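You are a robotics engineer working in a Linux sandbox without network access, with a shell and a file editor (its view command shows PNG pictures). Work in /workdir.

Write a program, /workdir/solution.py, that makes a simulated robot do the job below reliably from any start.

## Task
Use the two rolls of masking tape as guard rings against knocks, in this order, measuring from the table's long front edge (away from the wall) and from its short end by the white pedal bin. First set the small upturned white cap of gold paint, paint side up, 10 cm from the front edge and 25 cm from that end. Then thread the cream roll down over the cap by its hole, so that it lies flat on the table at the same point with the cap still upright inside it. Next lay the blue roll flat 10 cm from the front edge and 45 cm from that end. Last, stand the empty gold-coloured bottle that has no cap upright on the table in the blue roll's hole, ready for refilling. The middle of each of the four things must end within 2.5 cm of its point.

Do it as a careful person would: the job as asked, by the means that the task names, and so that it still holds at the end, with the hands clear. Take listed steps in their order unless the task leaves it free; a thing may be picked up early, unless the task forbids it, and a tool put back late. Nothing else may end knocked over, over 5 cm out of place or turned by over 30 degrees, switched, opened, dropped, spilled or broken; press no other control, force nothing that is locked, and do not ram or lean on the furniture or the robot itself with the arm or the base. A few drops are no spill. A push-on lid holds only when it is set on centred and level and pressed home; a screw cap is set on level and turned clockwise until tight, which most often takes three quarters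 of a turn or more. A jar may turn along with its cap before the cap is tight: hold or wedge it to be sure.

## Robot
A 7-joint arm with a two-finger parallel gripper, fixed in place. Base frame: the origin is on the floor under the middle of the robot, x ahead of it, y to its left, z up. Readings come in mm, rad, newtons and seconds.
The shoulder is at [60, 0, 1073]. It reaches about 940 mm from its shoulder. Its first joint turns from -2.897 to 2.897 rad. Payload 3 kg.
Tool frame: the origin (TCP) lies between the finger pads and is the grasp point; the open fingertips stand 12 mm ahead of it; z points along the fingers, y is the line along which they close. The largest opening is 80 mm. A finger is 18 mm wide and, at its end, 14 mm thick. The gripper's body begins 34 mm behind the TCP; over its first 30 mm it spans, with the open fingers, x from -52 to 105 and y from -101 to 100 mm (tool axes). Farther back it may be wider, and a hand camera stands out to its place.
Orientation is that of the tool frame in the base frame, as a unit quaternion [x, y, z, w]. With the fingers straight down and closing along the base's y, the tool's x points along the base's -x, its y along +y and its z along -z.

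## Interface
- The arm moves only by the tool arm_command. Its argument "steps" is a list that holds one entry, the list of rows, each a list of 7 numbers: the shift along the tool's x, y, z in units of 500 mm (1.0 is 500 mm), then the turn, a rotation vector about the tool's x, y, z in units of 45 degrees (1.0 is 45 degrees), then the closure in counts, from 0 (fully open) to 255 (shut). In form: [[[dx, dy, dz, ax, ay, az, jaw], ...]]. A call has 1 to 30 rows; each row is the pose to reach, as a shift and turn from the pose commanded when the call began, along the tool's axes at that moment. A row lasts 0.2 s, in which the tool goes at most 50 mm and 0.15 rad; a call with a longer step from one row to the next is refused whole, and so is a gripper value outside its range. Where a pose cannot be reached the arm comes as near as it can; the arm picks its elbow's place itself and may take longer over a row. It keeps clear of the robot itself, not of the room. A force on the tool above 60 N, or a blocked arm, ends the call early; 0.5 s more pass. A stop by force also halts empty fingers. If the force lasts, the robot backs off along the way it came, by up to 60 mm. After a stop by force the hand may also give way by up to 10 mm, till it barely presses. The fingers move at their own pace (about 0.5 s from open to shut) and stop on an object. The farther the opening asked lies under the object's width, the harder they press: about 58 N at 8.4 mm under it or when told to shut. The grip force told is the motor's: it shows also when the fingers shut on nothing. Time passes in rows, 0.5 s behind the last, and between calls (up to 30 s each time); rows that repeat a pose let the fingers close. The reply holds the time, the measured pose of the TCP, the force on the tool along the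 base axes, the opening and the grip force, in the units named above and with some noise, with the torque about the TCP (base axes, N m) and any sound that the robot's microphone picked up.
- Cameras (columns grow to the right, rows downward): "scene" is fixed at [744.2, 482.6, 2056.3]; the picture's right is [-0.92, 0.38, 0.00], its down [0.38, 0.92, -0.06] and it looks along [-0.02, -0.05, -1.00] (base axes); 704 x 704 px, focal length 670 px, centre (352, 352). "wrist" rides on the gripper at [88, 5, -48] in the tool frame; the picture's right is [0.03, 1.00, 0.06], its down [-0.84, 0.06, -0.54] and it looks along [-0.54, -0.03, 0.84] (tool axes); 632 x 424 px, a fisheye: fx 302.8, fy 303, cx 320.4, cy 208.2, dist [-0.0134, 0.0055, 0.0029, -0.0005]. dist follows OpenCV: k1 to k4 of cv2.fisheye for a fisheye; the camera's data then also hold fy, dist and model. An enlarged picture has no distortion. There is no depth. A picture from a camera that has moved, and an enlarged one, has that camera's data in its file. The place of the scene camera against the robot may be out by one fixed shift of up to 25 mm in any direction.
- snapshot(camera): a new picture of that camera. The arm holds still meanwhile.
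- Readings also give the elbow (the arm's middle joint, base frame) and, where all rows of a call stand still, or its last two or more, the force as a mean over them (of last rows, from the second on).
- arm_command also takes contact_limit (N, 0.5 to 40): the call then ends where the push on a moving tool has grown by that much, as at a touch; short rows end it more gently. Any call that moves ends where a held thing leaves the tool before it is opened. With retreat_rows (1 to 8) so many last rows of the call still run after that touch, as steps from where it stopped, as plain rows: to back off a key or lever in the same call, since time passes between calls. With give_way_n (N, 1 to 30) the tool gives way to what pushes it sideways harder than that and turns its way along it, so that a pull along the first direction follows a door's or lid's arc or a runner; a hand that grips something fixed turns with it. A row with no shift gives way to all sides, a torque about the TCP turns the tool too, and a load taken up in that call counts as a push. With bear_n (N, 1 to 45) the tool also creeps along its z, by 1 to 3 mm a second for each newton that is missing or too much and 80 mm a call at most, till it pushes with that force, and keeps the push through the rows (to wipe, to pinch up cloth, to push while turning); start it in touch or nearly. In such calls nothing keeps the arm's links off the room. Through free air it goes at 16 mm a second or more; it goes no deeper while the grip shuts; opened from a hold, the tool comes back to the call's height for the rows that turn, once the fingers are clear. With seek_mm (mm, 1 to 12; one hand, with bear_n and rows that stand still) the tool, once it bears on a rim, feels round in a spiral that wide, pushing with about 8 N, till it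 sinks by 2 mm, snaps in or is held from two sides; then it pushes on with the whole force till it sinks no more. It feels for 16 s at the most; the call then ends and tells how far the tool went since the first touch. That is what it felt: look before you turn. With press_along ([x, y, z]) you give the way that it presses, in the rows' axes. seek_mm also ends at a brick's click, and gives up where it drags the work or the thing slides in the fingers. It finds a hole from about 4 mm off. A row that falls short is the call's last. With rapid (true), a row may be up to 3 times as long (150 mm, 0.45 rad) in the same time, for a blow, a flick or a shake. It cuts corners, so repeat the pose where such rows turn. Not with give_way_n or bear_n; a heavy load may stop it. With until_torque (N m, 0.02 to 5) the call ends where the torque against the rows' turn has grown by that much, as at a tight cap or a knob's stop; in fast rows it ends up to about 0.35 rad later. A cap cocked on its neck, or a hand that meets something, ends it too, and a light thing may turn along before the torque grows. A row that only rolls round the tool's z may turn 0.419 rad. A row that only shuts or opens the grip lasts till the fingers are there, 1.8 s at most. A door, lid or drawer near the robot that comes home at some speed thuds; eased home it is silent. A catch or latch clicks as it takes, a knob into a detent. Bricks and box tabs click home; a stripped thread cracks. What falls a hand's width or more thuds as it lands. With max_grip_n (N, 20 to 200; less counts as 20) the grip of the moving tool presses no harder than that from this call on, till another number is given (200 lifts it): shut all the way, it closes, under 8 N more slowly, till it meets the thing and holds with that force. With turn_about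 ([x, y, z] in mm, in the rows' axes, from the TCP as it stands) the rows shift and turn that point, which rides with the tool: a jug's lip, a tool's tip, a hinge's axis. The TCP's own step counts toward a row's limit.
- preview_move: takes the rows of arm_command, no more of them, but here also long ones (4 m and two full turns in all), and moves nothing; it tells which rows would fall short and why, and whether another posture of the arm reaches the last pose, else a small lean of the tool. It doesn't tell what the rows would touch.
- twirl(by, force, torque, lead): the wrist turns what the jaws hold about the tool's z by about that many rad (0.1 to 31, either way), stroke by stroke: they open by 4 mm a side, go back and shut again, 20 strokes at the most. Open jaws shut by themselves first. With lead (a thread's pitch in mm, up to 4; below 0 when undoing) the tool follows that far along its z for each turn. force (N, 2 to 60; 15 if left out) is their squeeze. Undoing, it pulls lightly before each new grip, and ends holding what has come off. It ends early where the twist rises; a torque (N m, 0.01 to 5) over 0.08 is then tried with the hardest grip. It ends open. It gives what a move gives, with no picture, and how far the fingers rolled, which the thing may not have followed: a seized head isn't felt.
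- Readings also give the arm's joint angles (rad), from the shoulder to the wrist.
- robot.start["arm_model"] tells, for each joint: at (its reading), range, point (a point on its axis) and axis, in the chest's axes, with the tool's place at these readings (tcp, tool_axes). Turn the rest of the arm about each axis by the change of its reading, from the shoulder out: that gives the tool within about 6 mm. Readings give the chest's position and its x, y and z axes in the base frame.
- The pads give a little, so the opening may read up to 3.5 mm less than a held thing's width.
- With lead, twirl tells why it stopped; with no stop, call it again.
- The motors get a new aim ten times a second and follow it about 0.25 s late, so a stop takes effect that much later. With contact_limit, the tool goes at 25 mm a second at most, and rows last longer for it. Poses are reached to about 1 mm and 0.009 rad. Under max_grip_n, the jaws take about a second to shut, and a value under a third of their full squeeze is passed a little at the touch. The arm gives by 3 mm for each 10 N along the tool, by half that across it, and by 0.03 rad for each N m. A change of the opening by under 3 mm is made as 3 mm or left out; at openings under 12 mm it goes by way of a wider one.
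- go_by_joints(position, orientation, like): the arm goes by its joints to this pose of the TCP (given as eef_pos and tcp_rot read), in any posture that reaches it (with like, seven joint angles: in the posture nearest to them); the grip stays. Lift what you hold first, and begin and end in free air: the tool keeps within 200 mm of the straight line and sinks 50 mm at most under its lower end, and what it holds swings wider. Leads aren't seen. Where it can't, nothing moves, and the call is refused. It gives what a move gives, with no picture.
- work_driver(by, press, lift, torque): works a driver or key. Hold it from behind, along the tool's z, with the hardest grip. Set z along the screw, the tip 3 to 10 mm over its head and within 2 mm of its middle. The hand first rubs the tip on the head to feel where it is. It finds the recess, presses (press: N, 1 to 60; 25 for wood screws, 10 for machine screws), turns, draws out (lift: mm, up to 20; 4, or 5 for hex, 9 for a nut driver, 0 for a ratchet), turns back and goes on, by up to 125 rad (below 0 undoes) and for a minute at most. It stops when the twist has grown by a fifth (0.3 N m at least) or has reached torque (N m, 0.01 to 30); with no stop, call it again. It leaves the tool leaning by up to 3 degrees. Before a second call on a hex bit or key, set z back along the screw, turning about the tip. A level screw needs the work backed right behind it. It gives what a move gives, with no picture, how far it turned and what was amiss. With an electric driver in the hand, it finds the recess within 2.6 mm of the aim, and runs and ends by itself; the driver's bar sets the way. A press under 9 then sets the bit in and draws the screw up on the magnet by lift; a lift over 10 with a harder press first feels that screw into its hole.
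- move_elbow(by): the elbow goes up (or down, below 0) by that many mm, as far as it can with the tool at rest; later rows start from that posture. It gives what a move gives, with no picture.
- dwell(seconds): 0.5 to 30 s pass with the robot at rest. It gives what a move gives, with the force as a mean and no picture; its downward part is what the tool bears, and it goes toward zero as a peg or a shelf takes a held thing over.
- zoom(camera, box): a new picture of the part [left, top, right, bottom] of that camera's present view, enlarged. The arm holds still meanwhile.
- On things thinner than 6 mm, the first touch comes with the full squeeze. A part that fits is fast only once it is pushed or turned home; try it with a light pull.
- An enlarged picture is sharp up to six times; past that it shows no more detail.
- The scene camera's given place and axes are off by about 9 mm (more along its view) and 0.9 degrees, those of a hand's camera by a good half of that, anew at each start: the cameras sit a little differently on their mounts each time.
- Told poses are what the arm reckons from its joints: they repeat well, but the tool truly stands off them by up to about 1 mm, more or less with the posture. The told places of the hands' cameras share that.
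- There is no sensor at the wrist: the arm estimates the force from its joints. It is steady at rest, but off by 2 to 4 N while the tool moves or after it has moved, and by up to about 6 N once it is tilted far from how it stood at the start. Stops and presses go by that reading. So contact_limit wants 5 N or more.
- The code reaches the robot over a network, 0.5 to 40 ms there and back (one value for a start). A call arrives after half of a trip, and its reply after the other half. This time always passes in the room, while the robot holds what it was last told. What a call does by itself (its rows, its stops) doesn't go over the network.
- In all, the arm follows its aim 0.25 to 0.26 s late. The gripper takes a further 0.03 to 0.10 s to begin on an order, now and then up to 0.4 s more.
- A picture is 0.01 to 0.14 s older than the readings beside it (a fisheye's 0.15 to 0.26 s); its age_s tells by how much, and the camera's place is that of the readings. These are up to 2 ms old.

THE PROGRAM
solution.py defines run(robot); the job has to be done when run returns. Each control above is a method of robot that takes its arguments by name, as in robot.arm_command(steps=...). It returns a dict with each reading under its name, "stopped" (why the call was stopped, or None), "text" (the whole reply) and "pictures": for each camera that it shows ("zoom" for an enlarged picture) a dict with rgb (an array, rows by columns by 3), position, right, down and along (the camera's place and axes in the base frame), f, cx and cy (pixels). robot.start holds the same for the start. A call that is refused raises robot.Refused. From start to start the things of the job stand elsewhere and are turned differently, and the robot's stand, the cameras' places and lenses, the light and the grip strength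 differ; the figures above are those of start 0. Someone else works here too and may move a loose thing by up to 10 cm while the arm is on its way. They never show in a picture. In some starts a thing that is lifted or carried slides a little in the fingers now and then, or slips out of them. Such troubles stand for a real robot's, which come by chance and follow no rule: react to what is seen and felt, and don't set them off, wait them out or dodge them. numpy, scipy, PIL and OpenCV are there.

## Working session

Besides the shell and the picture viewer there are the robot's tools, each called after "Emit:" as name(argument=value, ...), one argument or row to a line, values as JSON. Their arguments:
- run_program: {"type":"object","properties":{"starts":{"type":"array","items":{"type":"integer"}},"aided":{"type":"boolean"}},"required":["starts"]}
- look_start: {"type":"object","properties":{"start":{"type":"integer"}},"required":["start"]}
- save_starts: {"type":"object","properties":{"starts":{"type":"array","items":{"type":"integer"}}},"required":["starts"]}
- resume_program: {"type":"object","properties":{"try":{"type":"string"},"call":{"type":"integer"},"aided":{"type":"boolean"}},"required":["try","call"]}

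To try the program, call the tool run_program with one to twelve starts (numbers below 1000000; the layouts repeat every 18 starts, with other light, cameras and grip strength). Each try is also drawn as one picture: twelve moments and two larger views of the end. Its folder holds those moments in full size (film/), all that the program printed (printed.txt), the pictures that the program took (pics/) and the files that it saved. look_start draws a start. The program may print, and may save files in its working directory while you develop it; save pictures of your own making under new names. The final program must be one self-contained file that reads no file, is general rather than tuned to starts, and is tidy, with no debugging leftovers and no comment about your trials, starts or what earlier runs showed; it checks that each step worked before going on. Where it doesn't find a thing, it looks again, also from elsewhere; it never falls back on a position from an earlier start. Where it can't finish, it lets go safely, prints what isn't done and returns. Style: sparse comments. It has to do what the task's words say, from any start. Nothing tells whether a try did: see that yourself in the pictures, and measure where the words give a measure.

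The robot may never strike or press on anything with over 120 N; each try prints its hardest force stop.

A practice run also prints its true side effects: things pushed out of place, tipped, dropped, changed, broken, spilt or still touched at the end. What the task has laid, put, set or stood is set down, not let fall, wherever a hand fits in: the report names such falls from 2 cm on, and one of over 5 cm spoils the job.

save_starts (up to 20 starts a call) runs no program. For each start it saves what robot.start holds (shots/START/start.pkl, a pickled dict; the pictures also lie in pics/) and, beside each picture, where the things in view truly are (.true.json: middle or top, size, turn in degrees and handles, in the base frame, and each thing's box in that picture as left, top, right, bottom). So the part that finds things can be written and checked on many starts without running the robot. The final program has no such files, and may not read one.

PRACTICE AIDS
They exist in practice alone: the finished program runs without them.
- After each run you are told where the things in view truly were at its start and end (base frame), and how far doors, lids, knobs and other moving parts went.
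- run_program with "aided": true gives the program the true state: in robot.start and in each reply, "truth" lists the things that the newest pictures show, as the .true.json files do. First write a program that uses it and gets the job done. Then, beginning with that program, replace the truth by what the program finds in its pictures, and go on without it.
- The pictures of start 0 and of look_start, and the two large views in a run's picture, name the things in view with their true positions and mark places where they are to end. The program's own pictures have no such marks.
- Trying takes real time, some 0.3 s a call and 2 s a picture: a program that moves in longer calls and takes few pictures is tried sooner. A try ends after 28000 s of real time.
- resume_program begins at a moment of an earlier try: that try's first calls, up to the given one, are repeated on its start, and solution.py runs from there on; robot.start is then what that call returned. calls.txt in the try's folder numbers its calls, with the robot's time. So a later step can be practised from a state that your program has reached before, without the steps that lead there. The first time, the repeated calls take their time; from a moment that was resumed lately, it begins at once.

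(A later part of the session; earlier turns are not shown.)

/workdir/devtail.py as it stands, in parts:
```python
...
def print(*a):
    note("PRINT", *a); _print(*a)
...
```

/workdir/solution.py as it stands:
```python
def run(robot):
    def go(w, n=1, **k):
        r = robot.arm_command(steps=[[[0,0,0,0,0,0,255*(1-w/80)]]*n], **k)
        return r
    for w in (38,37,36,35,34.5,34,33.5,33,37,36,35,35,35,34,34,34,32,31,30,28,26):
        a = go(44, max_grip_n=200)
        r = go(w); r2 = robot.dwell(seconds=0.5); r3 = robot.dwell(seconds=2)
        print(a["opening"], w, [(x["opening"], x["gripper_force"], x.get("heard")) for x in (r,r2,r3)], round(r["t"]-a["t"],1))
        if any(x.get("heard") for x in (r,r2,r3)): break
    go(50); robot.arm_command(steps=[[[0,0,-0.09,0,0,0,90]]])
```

Emit:
resume_program(
  try="006_start6",
  call=121,
)

```text
start 6: the program ran to its end; ended at 328 s after 86 calls; force stops 0; side effects: the hand isn't clear of spent bottle; picture: runs/012_start6/film.png
truly, at the start (base frame, mm): upturned cap of gold paint middle [412.0, 470.0, 764.0], turned 143.0 degrees; bare front strip top [808.0, 412.0, 755.0], turned 1.0 degrees; masking tape middle [104.0, 505.0, 768.0], turned 27.0 degrees; masking tape middle [499.0, 419.0, 768.0], turned -88.0 degrees; empty uncapped paint bottle middle [619.0, 519.0, 803.0], turned -59.0 degrees; wooden stir stick middle [199.0, 559.0, 756.0], turned -39.0 degrees; stubby yellow brush middle [215.0, 639.0, 761.0], turned 4.0 degrees; turntable plate middle [440.0, 647.0, 798.0], turned to 0.0 degrees (shut 0.0, open 360.0); turntable stand middle [440.0, 647.0, 772.0], turned 10.0 degrees; fine black brush middle [172.0, 680.0, 758.0], turned 0.0 degrees; white mixing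 cup middle [601.0, 592.0, 771.0], turned -54.0 degrees
truly, at the end (base frame, mm): upturned cap of gold paint middle [278.0, 377.0, 764.0], turned 143.0 degrees; bare front strip top [808.0, 412.0, 755.0], turned 1.0 degrees; masking tape middle [272.0, 371.0, 768.0], turned 12.0 degrees; masking tape middle [477.0, 380.0, 768.0], turned -104.0 degrees; empty uncapped paint bottle middle [619.0, 519.0, 803.0], turned -59.0 degrees; white mixing cup middle [601.0, 592.0, 771.0], turned -54.0 degrees; turntable plate middle [440.0, 647.0, 798.0], turned to 0.0 degrees (shut 0.0, open 360.0); black timer case middle [757.0, 682.0, 801.0], turned -38.0 degrees; turntable stand middle [440.0, 647.0, 772.0], turned 10.0 degrees; gold paint bottle cap middle [546.0, 790.0, 847.0], turned -31.0 degrees; gold paint bottle middle [546.0, 790.0, 803.0], turned -31.0 degrees; small blue brush middle [934.0, 682.0, 759.0], turned 118.0 degrees; rinse jar middle [466.0, 862.0, 800.0], turned -38.0 degrees; winged plaque middle [824.0, 836.0, 763.0], turned 62.0 degrees; blue mixing cup middle [375.0, 816.0, 771.0], turned 49.0 degrees; turquoise paint bottle cap middle [553.0, 937.0, 847.0], turned -12.0 degrees
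truly, parts that move: turntable plate turns from 0 (shut) to 360 (open) degrees: 0 at the start, 0 to 0 on the way, 0 at the end
44.0 38 [(37.8, 0.2, None), (37.8, 0.1, None), (37.8, 0.0, None)] 0.7
44.0 37 [(37.0, 0.2, None), (37.0, 0.3, None), (37.0, 0.4, None)] 1.0
44.0 36 [(36.7, 4.1, None), (36.7, 3.7, None), (36.7, 4.2, None)] 0.9
43.5 35 [(36.2, 10.0, None), (36.2, 10.3, None), (36.2, 10.1, None)] 0.7
44.3 34.5 [(36.2, 11.9, None), (36.2, 11.9, None), (36.2, 11.7, None)] 0.9
44.3 34 [(36.2, 12.2, None), (36.2, 12.2, None), (36.2, 11.8, None)] 1.1
44.3 33.5 [(35.9, 16.3, None), (35.9, 16.9, None), (35.9, 16.0, None)] 0.9
44.0 33 [(35.9, 17.6, None), (35.9, 17.9, None), (35.9, 18.0, None)] 1.0
44.0 37 [(37.0, 0.2, None), (37.0, 0.1, None), (37.0, 0.1, None)] 0.9
44.0 36 [(36.7, 4.1, None), (36.7, 4.3, None), (36.7, 4.0, None)] 0.7
43.5 35 [(36.2, 10.5, None), (36.2, 10.0, None), (36.2, 10.4, None)] 1.0
44.3 35 [(36.5, 6.8, None), (36.5, 6.7, None), (36.5, 7.2, None)] 0.9
44.6 35 [(35.9, 23.1, None), (36.5, 8.1, None), (36.5, 8.4, None)] 0.7
44.3 34 [(36.2, 11.2, None), (36.2, 11.0, None), (36.2, 11.7, None)] 1.0
44.3 34 [(36.2, 11.7, None), (36.2, 12.1, None), (36.2, 11.7, None)] 0.9
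44.3 34 [(36.2, 12.0, None), (36.2, 12.2, None), (36.2, 12.2, None)] 1.1
44.3 32 [(35.6, 23.3, None), (35.6, 23.0, None), (35.6, 23.7, None)] 1.0
43.7 31 [(35.4, 28.8, None), (35.4, 28.9, None), (35.4, 29.0, None)] 1.0
44.3 30 [(35.1, 35.2, None), (35.1, 34.7, None), (35.1, 35.4, None)] 0.9
44.3 28 [(34.8, 47.6, None), (34.8, 47.6, None), (34.8, 47.8, None)] 0.9
43.7 26 [(34.6, 53.5, None), (34.6, 54.1, None), (34.6, 53.6, None)] 1.0
```

```bash
cd /workdir && cat > probe3.py <<'E'
def run(robot):
    def go(w, dz=0, rz=0, dx=0, **k):
        r = robot.arm_command(steps=[[[dx/500,0,dz/500,0,0,rz/45,255*(1-w/80)]]], **k)
        return r
    def test(label):
        out=[]
        for w in (33,):
            r = go(w); r2 = robot.dwell(seconds=0.5); go(44)
            out.append((r2["opening"], r2["gripper_force"], r.get("heard") or r2.get("heard") or ""))
        print(label, out)
    go(44, max_grip_n=200)
    for k in range(14):
        test(f"yaw {k*7}"); go(44, rz=-7)
    for k in range(8):
        go(44, dz=-3); test(f"up {k*3+3}")
    go(50); robot.arm_command(steps=[[[0,0,-0.09,0,0,0,90]]])
E
cp probe3.py solution.py
```

```text
(no output)
```

Emit:
resume_program(
  try="006_start6",
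  call=121,
)

```text
start 6: the program ran to its end; ended at 294 s after 91 calls; force stops 0; side effects: none; picture: runs/013_start6/film.png
truly, at the start (base frame, mm): upturned cap of gold paint middle [412.0, 470.0, 764.0], turned 143.0 degrees; bare front strip top [808.0, 412.0, 755.0], turned 1.0 degrees; masking tape middle [104.0, 505.0, 768.0], turned 27.0 degrees; masking tape middle [499.0, 419.0, 768.0], turned -88.0 degrees; empty uncapped paint bottle middle [619.0, 519.0, 803.0], turned -59.0 degrees; wooden stir stick middle [199.0, 559.0, 756.0], turned -39.0 degrees; stubby yellow brush middle [215.0, 639.0, 761.0], turned 4.0 degrees; turntable plate middle [440.0, 647.0, 798.0], turned to 0.0 degrees (shut 0.0, open 360.0); turntable stand middle [440.0, 647.0, 772.0], turned 10.0 degrees; fine black brush middle [172.0, 680.0, 758.0], turned 0.0 degrees; white mixing cup middle [601.0, 592.0, 771.0], turned -54.0 degrees
truly, at the end (base frame, mm): upturned cap of gold paint middle [278.0, 377.0, 764.0], turned 143.0 degrees; bare front strip top [808.0, 412.0, 755.0], turned 1.0 degrees; masking tape middle [272.0, 371.0, 768.0], turned 12.0 degrees; masking tape middle [477.0, 380.0, 768.0], turned -104.0 degrees; empty uncapped paint bottle middle [624.0, 522.0, 803.0], turned -50.0 degrees; white mixing cup middle [601.0, 592.0, 771.0], turned -54.0 degrees; turntable plate middle [440.0, 647.0, 798.0], turned to 0.0 degrees (shut 0.0, open 360.0); black timer case middle [757.0, 682.0, 801.0], turned -38.0 degrees; turntable stand middle [440.0, 647.0, 772.0], turned 10.0 degrees; gold paint bottle cap middle [546.0, 790.0, 847.0], turned -31.0 degrees; gold paint bottle middle [546.0, 790.0, 803.0], turned -31.0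 degrees; small blue brush middle [934.0, 682.0, 759.0], turned 118.0 degrees; rinse jar middle [466.0, 862.0, 800.0], turned -38.0 degrees; winged plaque middle [824.0, 836.0, 763.0], turned 62.0 degrees; blue mixing cup middle [375.0, 816.0, 771.0], turned 49.0 degrees; turquoise paint bottle cap middle [553.0, 937.0, 847.0], turned -12.0 degrees
truly, parts that move: turntable plate turns from 0 (shut) to 360 (open) degrees: 0 at the start, 0 to 0 on the way, 0 at the end
yaw 0 [(35.9, 17.9, '')]
yaw 7 [(35.6, 16.6, '')]
yaw 14 [(35.4, 16.2, '')]
yaw 21 [(35.9, 17.9, '')]
yaw 28 [(35.9, 18.3, '')]
yaw 35 [(35.4, 16.3, '')]
yaw 42 [(35.4, 18.2, '')]
yaw 49 [(35.9, 19.6, '')]
yaw 56 [(35.9, 18.7, '')]
yaw 63 [(35.4, 15.3, '')]
yaw 70 [(35.6, 17.5, '')]
yaw 77 [(35.9, 19.2, '')]
yaw 84 [(35.6, 17.6, '')]
yaw 91 [(35.4, 15.8, '')]
up 3 [(35.9, 17.4, '')]
up 6 [(35.6, 17.7, '')]
up 9 [(35.6, 18.1, '')]
up 12 [(35.4, 17.3, '')]
up 15 [(32.4, 0.0, '')]
up 18 [(32.4, 0.0, '')]
up 21 [(32.4, 0.0, '')]
up 24 [(32.4, 0.0, '')]
```

```bash
cd /workdir && cat > probe3.py <<'E'
def run(robot):
    def go(w, n=1, **k):
        return robot.arm_command(steps=[[[0,0,0,0,0,0,255*(1-w/80)]]*n], **k)
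    go(48, max_grip_n=200); go(43); 
    for a0,w,N in ((39.2,36.2,25),(44,36.1,25),(38.2,35.2,25),(37.5,34.5,25),(44,35,25)):
        out=[]
        for i in range(N):
            a = go(a0)
            r = go(w); r2 = robot.dwell(seconds=0.5)
            out.append(f'{a["opening"]}>{r["opening"]}/{r["gripper_force"]:.0f}' + (f'>{r2["opening"]}/{r2["gripper_force"]:.0f}' if abs(r2["opening"]-r["opening"])>0.4 else '') + f'@{r["t"]-a["t"]:.1f}')
            if r.get("heard") or r2.get("heard") or a.get("heard"):
                print(a0,w,*out,"CRACK"); return
        print(a0,w,*out)
E
cp probe3.py solution.py
```

```text
(no output)
```

Emit:
resume_program(
  try="006_start11",
  call=118,
)

```text
start 11: the program ran to its end; ended at 289 s after 83 calls; force stops 0; side effects: spent bottle broken; the hand isn't clear of spent bottle; picture: runs/014_start11/film.png
truly, at the start (base frame, mm): upturned cap of gold paint middle [547.0, 417.0, 776.0], turned -179.0 degrees; bare front strip top [815.0, 421.0, 766.0], turned 2.0 degrees; masking tape middle [189.0, 489.0, 778.0], turned -63.0 degrees; masking tape middle [716.0, 422.0, 778.0], turned 159.0 degrees; empty uncapped paint bottle middle [618.0, 530.0, 814.0], turned 71.0 degrees
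truly, at the end (base frame, mm): upturned cap of gold paint middle [277.0, 382.0, 776.0], turned -163.0 degrees; masking tape middle [271.0, 382.0, 778.0], turned -36.0 degrees; masking tape middle [482.0, 383.0, 778.0], turned 159.0 degrees; empty uncapped paint bottle middle [618.0, 531.0, 814.0], turned 72.0 degrees; white mixing cup middle [570.0, 709.0, 783.0], turned 43.0 degrees; turntable plate middle [444.0, 647.0, 809.0], turned to 0.0 degrees (shut 0.0, open 360.0); turntable stand middle [444.0, 647.0, 783.0], turned 5.0 degrees; black timer case middle [760.0, 689.0, 810.0], turned -37.0 degrees; gold paint bottle middle [561.0, 786.0, 814.0], turned -12.0 degrees; gold paint bottle cap middle [561.0, 786.0, 858.0], turned -12.0 degrees; small blue brush middle [917.0, 681.0, 770.0], turned 116.0 degrees; rinse jar middle [423.0, 841.0, 811.0], turned -54.0 degrees; cream rosette middle [1034.0, 555.0, 769.0], turned 19.0 degrees; winged plaque middle [843.0, 900.0, 774.0], turned 32.0 degrees; blue mixing cup middle [337.0, 866.0, 783.0], turned 31.0 degrees
truly, parts that move: turntable plate turns from 0 (shut) to 360 (open) degrees: 0 at the start, 0 to 0 on the way, 0 at the end
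39.2 36.2 38.9>36.6/2@0.7 39.6>35.6/4@1.3 39.6>35.6/4@1.2 39.6>35.6/4@0.7 39.6>35.6/4@0.8 39.6>35.3/4@1.2 39.3>35.3/4@1.2 39.6>35.3/4@1.3 39.3>35.6/4@1.2 39.6>35.6/4@0.7 39.6>35.6/4@0.8 39.6>35.6/4@0.7 39.3>35.6/4@0.7 39.6>35.3/4@1.2 39.3>35.6/5@0.7 39.6>35.6/4@1.3 39.6>35.3/4@1.2 39.3>35.3/4@1.2 39.6>35.6/4@0.8 39.3>35.3/4@1.2 39.3>35.6/4@0.7 39.6>35.6/4@0.8 39.6>35.3/4@1.2 39.3>35.6/4@0.7 39.3>35.3/4@1.3
44 36.1 44.6>35.3/4@1.1 44.6>34.3/19>35.6/0@0.8 CRACK
```

```bash
cd /workdir && sed -i 's/for a0,w,N in .*/for a0,w,N in ((48,38.5,30),(47.4,38.8,20),(39.2,36.2,30),(38.6,35.7,20),(38.2,35.2,20),(37.5,34.5,20)):/' probe3.py && cp probe3.py solution.py
```

```text
(no output)
```

Emit:
resume_program(
  try="006_start11",
  call=118,
)

```text
start 11: the program ran to its end; ended at 451 s after 254 calls; force stops 0; side effects: spent bottle broken; the hand isn't clear of spent bottle; picture: runs/015_start11/film.png
truly, at the start (base frame, mm): upturned cap of gold paint middle [547.0, 417.0, 776.0], turned -179.0 degrees; bare front strip top [815.0, 421.0, 766.0], turned 2.0 degrees; masking tape middle [189.0, 489.0, 778.0], turned -63.0 degrees; masking tape middle [716.0, 422.0, 778.0], turned 159.0 degrees; empty uncapped paint bottle middle [618.0, 530.0, 814.0], turned 71.0 degrees
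truly, at the end (base frame, mm): upturned cap of gold paint middle [277.0, 382.0, 776.0], turned -163.0 degrees; masking tape middle [271.0, 382.0, 778.0], turned -36.0 degrees; masking tape middle [482.0, 383.0, 778.0], turned 159.0 degrees; empty uncapped paint bottle middle [618.0, 530.0, 814.0], turned 73.0 degrees; white mixing cup middle [570.0, 709.0, 783.0], turned 43.0 degrees; turntable plate middle [444.0, 647.0, 809.0], turned to 0.0 degrees (shut 0.0, open 360.0); turntable stand middle [444.0, 647.0, 783.0], turned 5.0 degrees; black timer case middle [760.0, 689.0, 810.0], turned -37.0 degrees; gold paint bottle middle [561.0, 786.0, 814.0], turned -12.0 degrees; gold paint bottle cap middle [561.0, 786.0, 858.0], turned -12.0 degrees; small blue brush middle [917.0, 681.0, 770.0], turned 116.0 degrees; rinse jar middle [423.0, 841.0, 811.0], turned -54.0 degrees; cream rosette middle [1034.0, 555.0, 769.0], turned 19.0 degrees; winged plaque middle [843.0, 900.0, 774.0], turned 32.0 degrees; blue mixing cup middle [337.0, 866.0, 783.0], turned 31.0 degrees
truly, parts that move: turntable plate turns from 0 (shut) to 360 (open) degrees: 0 at the start, 0 to 0 on the way, 0 at the end
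48 38.5 47.9>38.9/0@0.7 47.9>38.9/0@0.9 47.9>38.9/0@0.7 47.9>38.9/0@1.0 47.9>38.9/0@0.7 47.9>38.9/0@1.0 47.9>38.9/0@0.7 47.9>38.9/0@1.0 47.9>38.9/0@0.7 47.9>38.9/0@0.8 47.9>38.9/0@0.9 47.9>38.9/0@1.0 47.9>38.9/0@0.9 47.9>38.9/0@0.9 47.9>38.9/0@0.9 47.9>38.9/0@0.9 47.9>38.9/0@0.9 47.9>38.9/0@0.9 47.9>38.9/0@0.9 47.9>38.9/0@0.7 47.9>38.9/0@1.0 47.9>38.9/0@0.9 47.9>38.9/0@1.0 47.9>38.9/0@0.7 47.9>38.9/0@1.0 47.9>38.9/0@0.9 47.9>38.9/0@0.9 47.9>38.9/0@0.9 47.9>38.9/0@0.9 47.9>38.9/0@0.9
47.4 38.8 47.9>38.9/0@0.7 47.9>38.9/0@0.9 47.9>38.9/0@0.9 47.9>38.9/0@0.9 47.9>38.9/0@0.7 47.9>38.9/0@0.9 47.9>38.9/0@0.7 47.9>38.9/0@1.0 47.9>38.9/0@0.7 47.9>38.9/0@1.0 47.9>38.9/0@0.7 47.9>38.9/0@1.0 47.9>38.9/0@0.9 47.9>38.9/0@1.0 47.9>38.9/0@0.9 47.9>38.9/0@1.0 47.9>38.9/0@0.9 47.9>38.9/0@0.9 47.9>38.9/0@0.9 47.9>38.9/0@0.7
39.2 36.2 38.9>36.6/2@1.3 39.6>35.6/4@0.7 39.6>35.6/4@0.7 39.6>35.3/5@1.2 39.3>35.6/4@0.7 39.6>35.3/4@1.3 39.6>35.3/4@1.2 39.3>35.6/4@0.7 39.3>35.6/4@1.3 39.6>35.3/4@1.2 39.3>35.3/4@1.2 39.3>35.3/4@1.3 39.6>35.3/4@1.2 39.6>35.6/4@0.7 39.6>35.6/4@1.3 39.6>35.3/4@1.2 39.3>35.6/4@0.7 39.6>35.3/4@1.2 39.6>35.3/4@1.2 39.3>35.6/5@0.7 39.6>35.6/4@1.3 39.6>35.3/4@1.2 39.3>35.6/4@0.7 39.3>35.6/4@1.3 39.6>35.6/4@1.2 39.6>35.6/4@1.2 39.6>35.6/4@0.8 39.6>35.6/4@1.2 39.6>35.6/4@0.7 39.3>35.6/4@1.3
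38.6 35.7 38.6>36.3/3@1.2 39.3>36.3/2@1.2 39.3>36.0/2@1.2 38.9>35.6/0@1.3 CRACK
```

```bash
cd /workdir && cat > probe4.py <<'E'
def run(robot):
    def go(w, n=1, dz=0, **k):
        return robot.arm_command(steps=[[[0,0,dz/500*(i+1)/n,0,0,0,255*(1-w/80)] for i in range(n)]], **k)
    go(48, max_grip_n=200); go(43); sign=1
    for a0,w in ((40,36.8),(40,36.4),(40,36.0),(40,35.6),(40,35.2),(40,34.8),(40,34.2),(40,33.5),(44,35.6),(44,35),(38.6,None),(39.4,None)):
        out=[]
        for n in (1,1,1,2,2,3,4):
            go(48,2); a = go(a0,2); sign=-sign
            r = go(w or a["opening"]-2.2, n, sign*0.6*n); r2 = robot.dwell(seconds=1.5)
            out.append(f'{a["opening"]}@{r["t"]-a["t"]:.1f}:{r["gripper_force"]:.0f}>{r2["gripper_force"]:.0f}({r2["opening"]})')
        print(a0,w,' | '.join(out))
    go(50); go(50,2,-45)
E
cp probe4.py solution.py
```

```text
(no output)
```

Emit:
resume_program(
  try="006_start6",
  call=121,
)

```text
start 6: the program ran to its end; ended at 665 s after 340 calls; force stops 0; side effects: the hand isn't clear of spent bottle; picture: runs/016_start6/film.png
truly, at the start (base frame, mm): upturned cap of gold paint middle [412.0, 470.0, 764.0], turned 143.0 degrees; bare front strip top [808.0, 412.0, 755.0], turned 1.0 degrees; masking tape middle [104.0, 505.0, 768.0], turned 27.0 degrees; masking tape middle [499.0, 419.0, 768.0], turned -88.0 degrees; empty uncapped paint bottle middle [619.0, 519.0, 803.0], turned -59.0 degrees; wooden stir stick middle [199.0, 559.0, 756.0], turned -39.0 degrees; stubby yellow brush middle [215.0, 639.0, 761.0], turned 4.0 degrees; turntable plate middle [440.0, 647.0, 798.0], turned to 0.0 degrees (shut 0.0, open 360.0); turntable stand middle [440.0, 647.0, 772.0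], turned 10.0 degrees; fine black brush middle [172.0, 680.0, 758.0], turned 0.0 degrees; white mixing cup middle [601.0, 592.0, 771.0], turned -54.0 degrees
truly, at the end (base frame, mm): upturned cap of gold paint middle [278.0, 377.0, 764.0], turned 143.0 degrees; bare front strip top [808.0, 412.0, 755.0], turned 1.0 degrees; masking tape middle [272.0, 371.0, 768.0], turned 12.0 degrees; masking tape middle [477.0, 380.0, 768.0], turned -104.0 degrees; empty uncapped paint bottle middle [619.0, 521.0, 803.0], turned -58.0 degrees; white mixing cup middle [601.0, 592.0, 771.0], turned -54.0 degrees; turntable plate middle [440.0, 647.0, 798.0], turned to 0.0 degrees (shut 0.0, open 360.0); black timer case middle [757.0, 682.0, 801.0], turned -38.0 degrees; turntable stand middle [440.0, 647.0, 772.0], turned 10.0 degrees; gold paint bottle cap middle [546.0, 790.0, 847.0], turned -31.0 degrees; gold paint bottle middle [546.0, 790.0, 803.0], turned -31.0 degrees; small blue brush middle [934.0, 682.0, 759.0], turned 118.0 degrees; rinse jar middle [466.0, 862.0, 800.0], turned -38.0 degrees; winged plaque middle [824.0, 836.0, 763.0], turned 62.0 degrees; blue mixing cup middle [375.0, 816.0, 771.0], turned 49.0 degrees; turquoise paint bottle cap middle [553.0, 937.0, 847.0], turned -12.0 degrees
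truly, parts that move: turntable plate turns from 0 (shut) to 360 (open) degrees: 0 at the start, 0 to 0 on the way, 0 at the end
40 36.8 40.0@1.3:0>0(37.0) | 40.0@1.2:1>0(37.0) | 40.0@1.2:0>0(37.0) | 40.0@0.9:0>0(37.0) | 40.0@0.9:0>0(37.0) | 40.0@1.2:0>0(37.0) | 40.0@1.3:0>0(37.0)
40 36.4 40.0@1.2:4>4(36.7) | 39.7@0.7:2>2(37.0) | 40.0@1.2:14>14(36.2) | 40.2@1.5:4>3(36.7) | 39.7@1.5:50>50(34.6) | 39.7@2.1:0>50(34.8) | 39.7@1.3:18>18(35.9)
40 36.0 40.0@1.2:4>4(36.7) | 39.7@1.2:6>6(36.5) | 39.4@0.7:6>6(36.5) | 39.4@0.9:6>6(36.5) | 39.4@1.0:6>7(36.5) | 39.4@1.1:6>7(36.5) | 39.4@1.3:6>6(36.5)
40 35.6 39.4@0.7:6>6(36.5) | 39.4@1.3:6>6(36.5) | 39.4@0.8:6>6(36.5) | 39.4@0.9:6>6(36.5) | 39.4@0.9:6>6(36.5) | 39.4@1.1:6>6(36.5) | 39.4@1.4:6>6(36.5)
40 35.2 39.4@1.5:9>9(36.5) | 40.5@0.9:6>7(36.5) | 39.4@0.9:7>7(36.5) | 39.4@1.3:6>6(36.5) | 39.4@0.9:6>6(36.5) | 39.4@1.3:6>6(36.5) | 39.4@1.5:8>8(36.5)
40 34.8 40.5@0.9:11>11(36.2) | 40.2@0.7:23>9(36.5) | 40.5@0.9:12>11(36.2) | 40.2@1.7:13>13(36.2) | 40.2@1.2:8>8(36.5) | 40.5@1.3:11>12(36.2) | 40.2@1.5:13>13(36.2)
40 34.2 40.2@0.9:12>12(36.2) | 40.2@1.0:12>13(36.2) | 40.2@0.9:12>12(36.2) | 40.2@1.1:12>12(36.2) | 40.2@0.9:12>12(36.2) | 40.2@1.1:12>12(36.2) | 40.2@1.6:13>12(36.2)
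40 33.5 40.2@0.9:16>17(35.9) | 40.0@0.9:17>17(35.9) | 40.0@0.7:17>17(35.9) | 40.0@1.4:16>17(35.9) | 40.0@1.3:17>17(35.9) | 40.0@1.3:17>17(35.9) | 40.0@1.3:17>17(35.9)
44 35.6 44.0@1.5:6>6(36.5) | 43.5@0.9:6>6(36.5) | 43.5@0.9:6>6(36.5) | 43.5@1.1:7>6(36.5) | 43.5@1.1:6>6(36.5) | 43.5@1.1:6>6(36.5) | 43.5@1.5:6>6(36.5)
44 35 43.5@1.5:8>9(36.5) | 44.3@1.5:9>8(36.5) | 44.3@0.9:6>7(36.5) | 43.5@1.4:8>8(36.5) | 44.3@1.6:9>8(36.5) | 44.3@1.3:7>6(36.5) | 43.5@1.5:8>8(36.2)
38.6 None 38.3@1.3:7>7(36.5) | 38.6@0.7:7>6(36.5) | 38.6@1.2:7>6(36.5) | 38.6@0.9:6>7(36.5) | 38.6@0.9:7>6(36.5) | 38.6@1.1:6>6(36.5) | 38.6@1.3:7>6(36.5)
39.4 None 39.4@1.2:2>2(37.0) | 38.9@1.2:4>5(36.7) | 39.7@0.7:2>2(37.0) | 38.9@0.9:4>4(36.7) | 39.7@1.0:2>2(37.0) | 38.9@1.1:5>5(36.7) | 39.7@1.3:2>1(37.0)
```

```bash
cd /workdir && cat > probe5.py <<'E'
import random
def run(robot):
    def go(w, n=1, dz=0, **k):
        return robot.arm_command(steps=[[[0,0,dz/500*(i+1)/n,0,0,0,255*(1-w/80)] for i in range(n)]], **k)
    go(48, max_grip_n=200); res={}; random.seed(1)
    for i in range(120):
        go(45,2); a = go(random.uniform(37.6,39.4),3); w=a["opening"]-2.3
        r = go(w,1); r2 = go(w,3,-6); r3=go(w,3,6)
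        f=[x["gripper_force"] for x in (r,r2,r3)]
        res.setdefault(a["opening"],[]).append(f'{r3["opening"]}/{f[2]:.0f}'+(f'!{f}' if max(f)-min(f)>2.5 else '')+(f'@{r["t"]-a["t"]:.1f}' if r["t"]-a["t"]>1.35 else ''))
        if any(x.get("heard") for x in (a,r,r2,r3)):
            print("CRACK",i,[(x["opening"],x["gripper_force"],x.get("heard")) for x in (a,r,r2,r3)]); break
    for k in sorted(res): print(k,*res[k])
    go(50); go(50,2,-45)
E
cp probe5.py solution.py
```

```text
(no output)
```

Emit:
resume_program(
  try="006_start11",
  call=118,
)

```text
start 11: the program ran to its end; ended at 881 s after 603 calls; force stops 0; side effects: the hand isn't clear of spent bottle; picture: runs/017_start11/film.png
truly, at the start (base frame, mm): upturned cap of gold paint middle [547.0, 417.0, 776.0], turned -179.0 degrees; bare front strip top [815.0, 421.0, 766.0], turned 2.0 degrees; masking tape middle [189.0, 489.0, 778.0], turned -63.0 degrees; masking tape middle [716.0, 422.0, 778.0], turned 159.0 degrees; empty uncapped paint bottle middle [618.0, 530.0, 814.0], turned 71.0 degrees
truly, at the end (base frame, mm): upturned cap of gold paint middle [277.0, 382.0, 776.0], turned -163.0 degrees; bare front strip top [815.0, 421.0, 766.0], turned 2.0 degrees; masking tape middle [271.0, 382.0, 778.0], turned -36.0 degrees; masking tape middle [482.0, 383.0, 778.0], turned 159.0 degrees; empty uncapped paint bottle middle [618.0, 530.0, 814.0], turned 84.0 degrees; white mixing cup middle [570.0, 709.0, 783.0], turned 43.0 degrees; turntable plate middle [444.0, 647.0, 809.0], turned to 0.0 degrees (shut 0.0, open 360.0); turntable stand middle [444.0, 647.0, 783.0], turned 5.0 degrees; black timer case middle [760.0, 689.0, 810.0], turned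 -37.0 degrees; gold paint bottle cap middle [561.0, 786.0, 858.0], turned -12.0 degrees; gold paint bottle middle [561.0, 786.0, 814.0], turned -12.0 degrees; small blue brush middle [917.0, 681.0, 770.0], turned 116.0 degrees; rinse jar middle [423.0, 841.0, 811.0], turned -54.0 degrees; turquoise paint bottle middle [550.0, 943.0, 814.0], turned -19.0 degrees; cream rosette middle [1034.0, 555.0, 769.0], turned 19.0 degrees; winged plaque middle [843.0, 900.0, 774.0], turned 32.0 degrees
truly, parts that move: turntable plate turns from 0 (shut) to 360 (open) degrees: 0 at the start, 0 to 0 on the way, 0 at the end
37.3 35.6/3 35.6/4 35.6/3
37.6 35.6/2 35.6/3 35.6/3 35.6/3 35.6/3 35.6/3 36.0/3
38.0 36.0/2 36.0/2 36.0/2 36.0/3 36.0/2 36.0/2 36.0/3 36.0/3 36.0/3 36.0/3 36.0/2 36.0/3 36.0/2 35.6/2 36.0/2 35.6/2 36.0/2 36.0/2 36.0/2 36.0/2 36.0/2 36.0/3 36.0/2 36.0/3 36.0/2 36.0/2 36.0/2 36.0/2 36.0/2 36.0/2 36.0/2 36.0/2 36.0/3
38.3 36.0/2 36.0/2 36.3/2 36.0/2 36.3/2 36.0/2 36.3/3 36.3/2 36.3/2 36.3/2 36.3/2 36.0/1
38.6 36.3/2 36.3/2 36.3/2 36.6/2 36.6/2 36.6/2 36.3/2 36.3/1 36.6/2 36.3/2 36.6/2 36.3/2 36.6/2 36.3/2 36.6/2 36.3/2 36.3/2 36.3/2
38.9 36.3/2 36.3/2 36.6/2 36.6/2 37.0/2 36.3/1 36.3/2 36.6/2 37.0/2 36.6/2 36.6/2 36.6/2 36.6/2 36.6/2 37.0/2 36.6/2 36.0/0 36.0/0 36.0/0 36.0/0 36.0/0 36.0/0 36.0/0 36.0/0 36.0/0 36.0/1 36.0/0 36.0/0 36.0/0 36.0/0 36.0/0 36.0/0 36.0/0 36.0/0 36.0/0 36.0/0 36.0/0 36.0/0 36.0/0 36.0/0 36.0/0
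39.3 37.0/1 37.0/1 37.0/0 37.0/2 36.3/0
39.6 37.0/1
```

```bash
cd /workdir && cat > probe5.py <<'E'
import random
def run(robot):
    def go(w, n=1, dz=0, **k):
        return robot.arm_command(steps=[[[0,0,dz/500*(i+1)/n,0,0,0,255*(1-w/80)] for i in range(n)]], **k)
    go(48, max_grip_n=200); res={}; random.seed(1)
    for i in range(70):
        go(48,2); a = go(random.uniform(39.0,41.8),3); a=go(a["opening"]-2.3,3); w=a["opening"]-2.3
        r = go(w,1); r2 = go(w,3,-6); r3=go(w,3,6)
        f=[x["gripper_force"] for x in (r,r2,r3)]
        res.setdefault(a["opening"],[]).append(f'{r3["opening"]}/{f[2]:.0f}'+(f'!{f}' if max(f)-min(f)>2.5 else '')+(f'@{r["t"]-a["t"]:.1f}' if r["t"]-a["t"]>1.35 else ''))
        if any(x.get("heard") for x in (a,r,r2,r3)):
            print("CRACK",i,[(x["opening"],x["gripper_force"],x.get("heard")) for x in (a,r,r2,r3)]); break
    for k in sorted(res): print(k,*res[k])
    go(50); go(50,2,-45)
E
cp probe5.py solution.py
```

```text
(no output)
```

Emit:
resume_program(
  try="006_start6",
  call=121,
)

```text
start 6: the program ran to its end; ended at 690 s after 423 calls; force stops 0; side effects: the hand isn't clear of spent bottle; picture: runs/018_start6/film.png
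truly, at the start (base frame, mm): upturned cap of gold paint middle [412.0, 470.0, 764.0], turned 143.0 degrees; bare front strip top [808.0, 412.0, 755.0], turned 1.0 degrees; masking tape middle [104.0, 505.0, 768.0], turned 27.0 degrees; masking tape middle [499.0, 419.0, 768.0], turned -88.0 degrees; empty uncapped paint bottle middle [619.0, 519.0, 803.0], turned -59.0 degrees; wooden stir stick middle [199.0, 559.0, 756.0], turned -39.0 degrees; stubby yellow brush middle [215.0, 639.0, 761.0], turned 4.0 degrees; turntable plate middle [440.0, 647.0, 798.0], turned to 0.0 degrees (shut 0.0, open 360.0); turntable stand middle [440.0, 647.0, 772.0], turned 10.0 degrees; fine black brush middle [172.0, 680.0, 758.0], turned 0.0 degrees; white mixing cup middle [601.0, 592.0, 771.0], turned -54.0 degrees
truly, at the end (base frame, mm): upturned cap of gold paint middle [278.0, 377.0, 764.0], turned 143.0 degrees; bare front strip top [808.0, 412.0, 755.0], turned 1.0 degrees; masking tape middle [272.0, 371.0, 768.0], turned 12.0 degrees; masking tape middle [477.0, 380.0, 768.0], turned -104.0 degrees; empty uncapped paint bottle middle [619.0, 518.0, 803.0], turned -72.0 degrees; white mixing cup middle [601.0, 592.0, 771.0], turned -54.0 degrees; turntable plate middle [440.0, 647.0, 798.0], turned to 0.0 degrees (shut 0.0, open 360.0); black timer case middle [757.0, 682.0, 801.0], turned -38.0 degrees; turntable stand middle [440.0, 647.0, 772.0], turned 10.0 degrees; gold paint bottle cap middle [546.0, 790.0, 847.0], turned -31.0 degrees; gold paint bottle middle [546.0, 790.0, 803.0], turned -31.0 degrees; small blue brush middle [934.0, 682.0, 759.0], turned 118.0 degrees; rinse jar middle [466.0, 862.0, 800.0], turned -38.0 degrees; winged plaque middle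 [824.0, 836.0, 763.0], turned 62.0 degrees; blue mixing cup middle [375.0, 816.0, 771.0], turned 49.0 degrees; turquoise paint bottle cap middle [553.0, 937.0, 847.0], turned -12.0 degrees
truly, parts that move: turntable plate turns from 0 (shut) to 360 (open) degrees: 0 at the start, 0 to 0 on the way, 0 at the end
36.5 35.9/14 35.9/14 35.9/14 35.6/14
36.7 36.2/14 36.2/14 36.2/14 36.2/14 36.2/15 35.9/13 35.9/13 35.9/13 35.9/12 35.6/13 35.6/11 35.4/11
37.0 36.2/14 36.2/13 36.2/14 36.2/12 36.2/14 36.2/13 35.9/12 35.9/13 35.9/12 35.9/12 35.9/12 35.9/12 35.9/12 35.9/12 35.9/10 35.9/11 35.6/10
37.3 36.2/12 35.9/10 35.9/10
37.5 36.2/11 36.2/11 35.9/10 35.9/8 35.9/8
37.8 36.2/8 36.2/7 36.2/7 35.9/8 35.9/6 35.9/6 35.9/6 35.9/6 35.9/6
38.1 36.5/8 36.5/8 36.5/8 36.5/8 36.5/8 36.2/7 36.2/7 36.2/7 36.2/6 36.2/6 36.2/6
38.3 36.5/6 36.5/6 36.5/7 36.2/6
38.6 36.7/5 36.2/3
38.9 36.5/4 36.5/3
39.2 36.7/3
```

Emit:
resume_program(
  try="006_start15",
  call=113,
)

```text
start 15: the program ran to its end; ended at 688 s after 423 calls; force stops 0; side effects: the hand isn't clear of spent bottle; picture: runs/019_start15/film.png
truly, at the start (base frame, mm): upturned cap of gold paint middle [621.0, 353.0, 770.0], turned -149.0 degrees; bare front strip top [901.0, 352.0, 761.0], turned -5.0 degrees; masking tape middle [222.0, 489.0, 773.0], turned -42.0 degrees; masking tape middle [768.0, 393.0, 773.0], turned 73.0 degrees; empty uncapped paint bottle middle [446.0, 510.0, 809.0], turned 63.0 degrees
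truly, at the end (base frame, mm): upturned cap of gold paint middle [372.0, 368.0, 770.0], turned -150.0 degrees; bare front strip top [901.0, 352.0, 761.0], turned -5.0 degrees; masking tape middle [362.0, 367.0, 773.0], turned -44.0 degrees; masking tape middle [570.0, 354.0, 773.0], turned 72.0 degrees; empty uncapped paint bottle middle [449.0, 504.0, 809.0], turned 67.0 degrees; turntable plate middle [557.0, 633.0, 804.0], turned to 0.0 degrees (shut 0.0, open 360.0); wooden stir stick middle [324.0, 598.0, 762.0], turned 33.0 degrees; turntable stand middle [557.0, 633.0, 778.0], turned -20.0 degrees; fine black brush middle [314.0, 671.0, 764.0], turned -12.0 degrees; stubby yellow brush middle [245.0, 606.0, 767.0], turned 23.0 degrees; rinse jar middle [559.0, 768.0, 806.0], turned 39.0 degrees; blue mixing cup middle [440.0, 789.0, 777.0], turned -19.0 degrees; wide red brush middle [268.0, 736.0, 766.0], turned -2.0 degrees; white mixing cup middle [715.0, 647.0, 777.0], turned -46.0 degrees; gold paint bottle cap middle [677.0, 748.0, 853.0], turned 14.0 degrees; gold paint bottle middle [677.0, 748.0, 809.0], turned 14.0 degrees
truly, parts that move: turntable plate turns from 0 (shut) to 360 (open) degrees: 0 at the start, 0 to 0 on the way, 0 at the end
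36.0 34.6/8 34.6/9 34.6/8 34.3/7 34.3/7
36.2 34.6/8 34.6/7
36.5 34.8/6 34.8/6 34.6/7 34.8/6 34.6/6 34.8/6 34.8/6 34.6/6 34.8/6
36.7 34.8/7 34.8/6 34.8/6 34.8/6 34.8/5 34.8/6
37.0 35.0/6 35.0/6 35.0/6 34.8/5 34.8/5
37.2 35.0/4 35.0/4 34.8/4 35.0/4
37.4 35.0/4 35.5/5 35.0/4
37.7 35.3/3 35.3/3 35.3/4 35.3/3 35.3/2 35.3/3 35.3/3 35.5/3 35.5/6 35.3/3 35.5/4 35.5/3
37.9 35.5/4 35.5/3 35.5/3 35.3/3 35.5/2 35.3/2 35.3/3
38.2 35.5/1 35.5/2
38.4 36.0/2 35.8/2 35.8/2 35.8/1 35.5/2 36.0/4 35.5/1 35.8/2
38.6 36.0/2 36.0/2 35.8/2 35.8/1
38.9 36.0/1 36.0/1 36.0/0
```

```bash
cd /workdir && for d in runs/00[456]*; do if grep -q "left the tool" $d/log.txt; then echo == $d; grep -B6 -A9 "left the tool" $d/log.txt | grep -E "route|TRUE|left" | cut -c1-130; fi; done
```

```text
== runs/004_start0
[75 19]   route [ 0.  0. 25.  0.  0.  0.] [494.4  394.2  770.8    2.35  -0.     0.  ]
[77 19] STOP stopped in row 13: the held thing left the tool; the commanded pose is now the measured one [1.8, -0.6, 0.3]
[77 19]   carried stopped in row 13: the held thing left the tool; the commanded pose is now the measured one 0.40
== runs/006_start11
[61 24]   route [ 0.   0.  33.2  0.   0.   0. ] [251.73 333.29 781.6    2.54  -0.     0.  ]
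[62 24]     TRUE cream roll [189. 488. 811.] tilt 0 tool [  0.94 -44.74   3.82] 
[63 24] STOP stopped in row 9: the held thing left the tool; the commanded pose is now the measured one [-0.2, -0.4, -1.2]
[63 24]     TRUE cap [280. 377. 776.] tilt 0 tool [ -1.29 -51.18  38.74] 
[63 24]     TRUE cream roll [266. 392. 778.] tilt 0 tool [-21.36 -55.52  36.89] 
[63 24]   carried stopped in row 9: the held thing left the tool; the commanded pose is now the measured one 0.00
== runs/006_start2
[61 24]   route [ 0.  0. 33.  0.  0.  0.] [298.51 342.55 770.7    1.93  -0.     0.  ]
[62 24]     TRUE cream roll [138. 451. 800.] tilt 0 tool [  2.24 -48.85   3.72] 
[63 24] STOP stopped in row 6: the held thing left the tool; the commanded pose is now the measured one [1.0, -0.9, -0.4]
[63 24]     TRUE cream roll [194. 425. 768.] tilt 0 tool [-26.05 -20.3   35.34] 
[63 24]   carried stopped in row 6: the held thing left the tool; the commanded pose is now the measured one 0.00
== runs/006_start31
[63 24]   route [ 0.  0. 33.  0.  0.  0.] [229.19 404.06 775.8    2.64  -0.     0.  ]
[64 24]     TRUE cream roll [248. 551. 805.] tilt 0 tool [  0.08 -49.43   3.3 ] 
[65 24] STOP stopped in row 7: the held thing left the tool; the commanded pose is now the measured one [0.4, 0.7, 1.7]
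[65 24]     TRUE cream roll [252. 463. 772.] tilt 0 tool [ -7.5  -62.05  36.84] 
[65 24]   carried stopped in row 7: the held thing left the tool; the commanded pose is now the measured one 0.00
[83 26]     TRUE blue roll [789. 518. 780.] tilt 8 tool [ -1.55 -46.58  23.08] 
[83 26]   route [ 0.    0.   35.83  0.    0.    0.  ] [415.36 440.14 787.65   2.19  -0.     0.  ]
[84 26]     TRUE blue roll [788. 518. 815.] tilt 9 tool [ -1.8  -46.43  22.03] 
[85 26] STOP stopped in row 6: the held thing left the tool; the commanded pose is now the measured one [-0.4, 1.8, -0.6]
[85 26]     TRUE blue roll [707. 505. 772.] tilt 0 tool [  9.74 -56.64  64.52] 
[85 26]   carried stopped in row 6: the held thing left the tool; the commanded pose is now the measured one 0.00
[103 27]     TRUE blue roll [709. 502. 773.] tilt 0 tool [  1.93 -47.88   2.31] 
[103 27]   route [ 0.  0. 25.  0.  0.  0.] [417.12 438.14 775.1    2.23   0.    -0.  ]
[104 27]     TRUE blue roll [709. 502. 797.] tilt 0 tool [  1.88 -48.31   2.49] 
[105 27] STOP stopped in row 15: the held thing left the tool; the commanded pose is now the measured one [-0.6, -0.4, 0.9]
[105 27]     TRUE blue roll [498. 478. 772.] tilt 0 tool [ 19.45 -87.18  29.47] 
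[105 27]   carried stopped in row 15: the held thing left the tool; the commanded pose is now the measured one 0.00
== runs/006_start6
[63 23]   route [ 0.    0.   33.01  0.    0.    0.  ] [241.   333.64 771.9    2.45  -0.     0.  ]
[64 23] STOP stopped in row 4: the held thing left the tool; the commanded pose is now the measured one [1.5, -1.1, -0.5]
[64 23]   carried stopped in row 4: the held thing left the tool; the commanded pose is now the measured one 3.50
```

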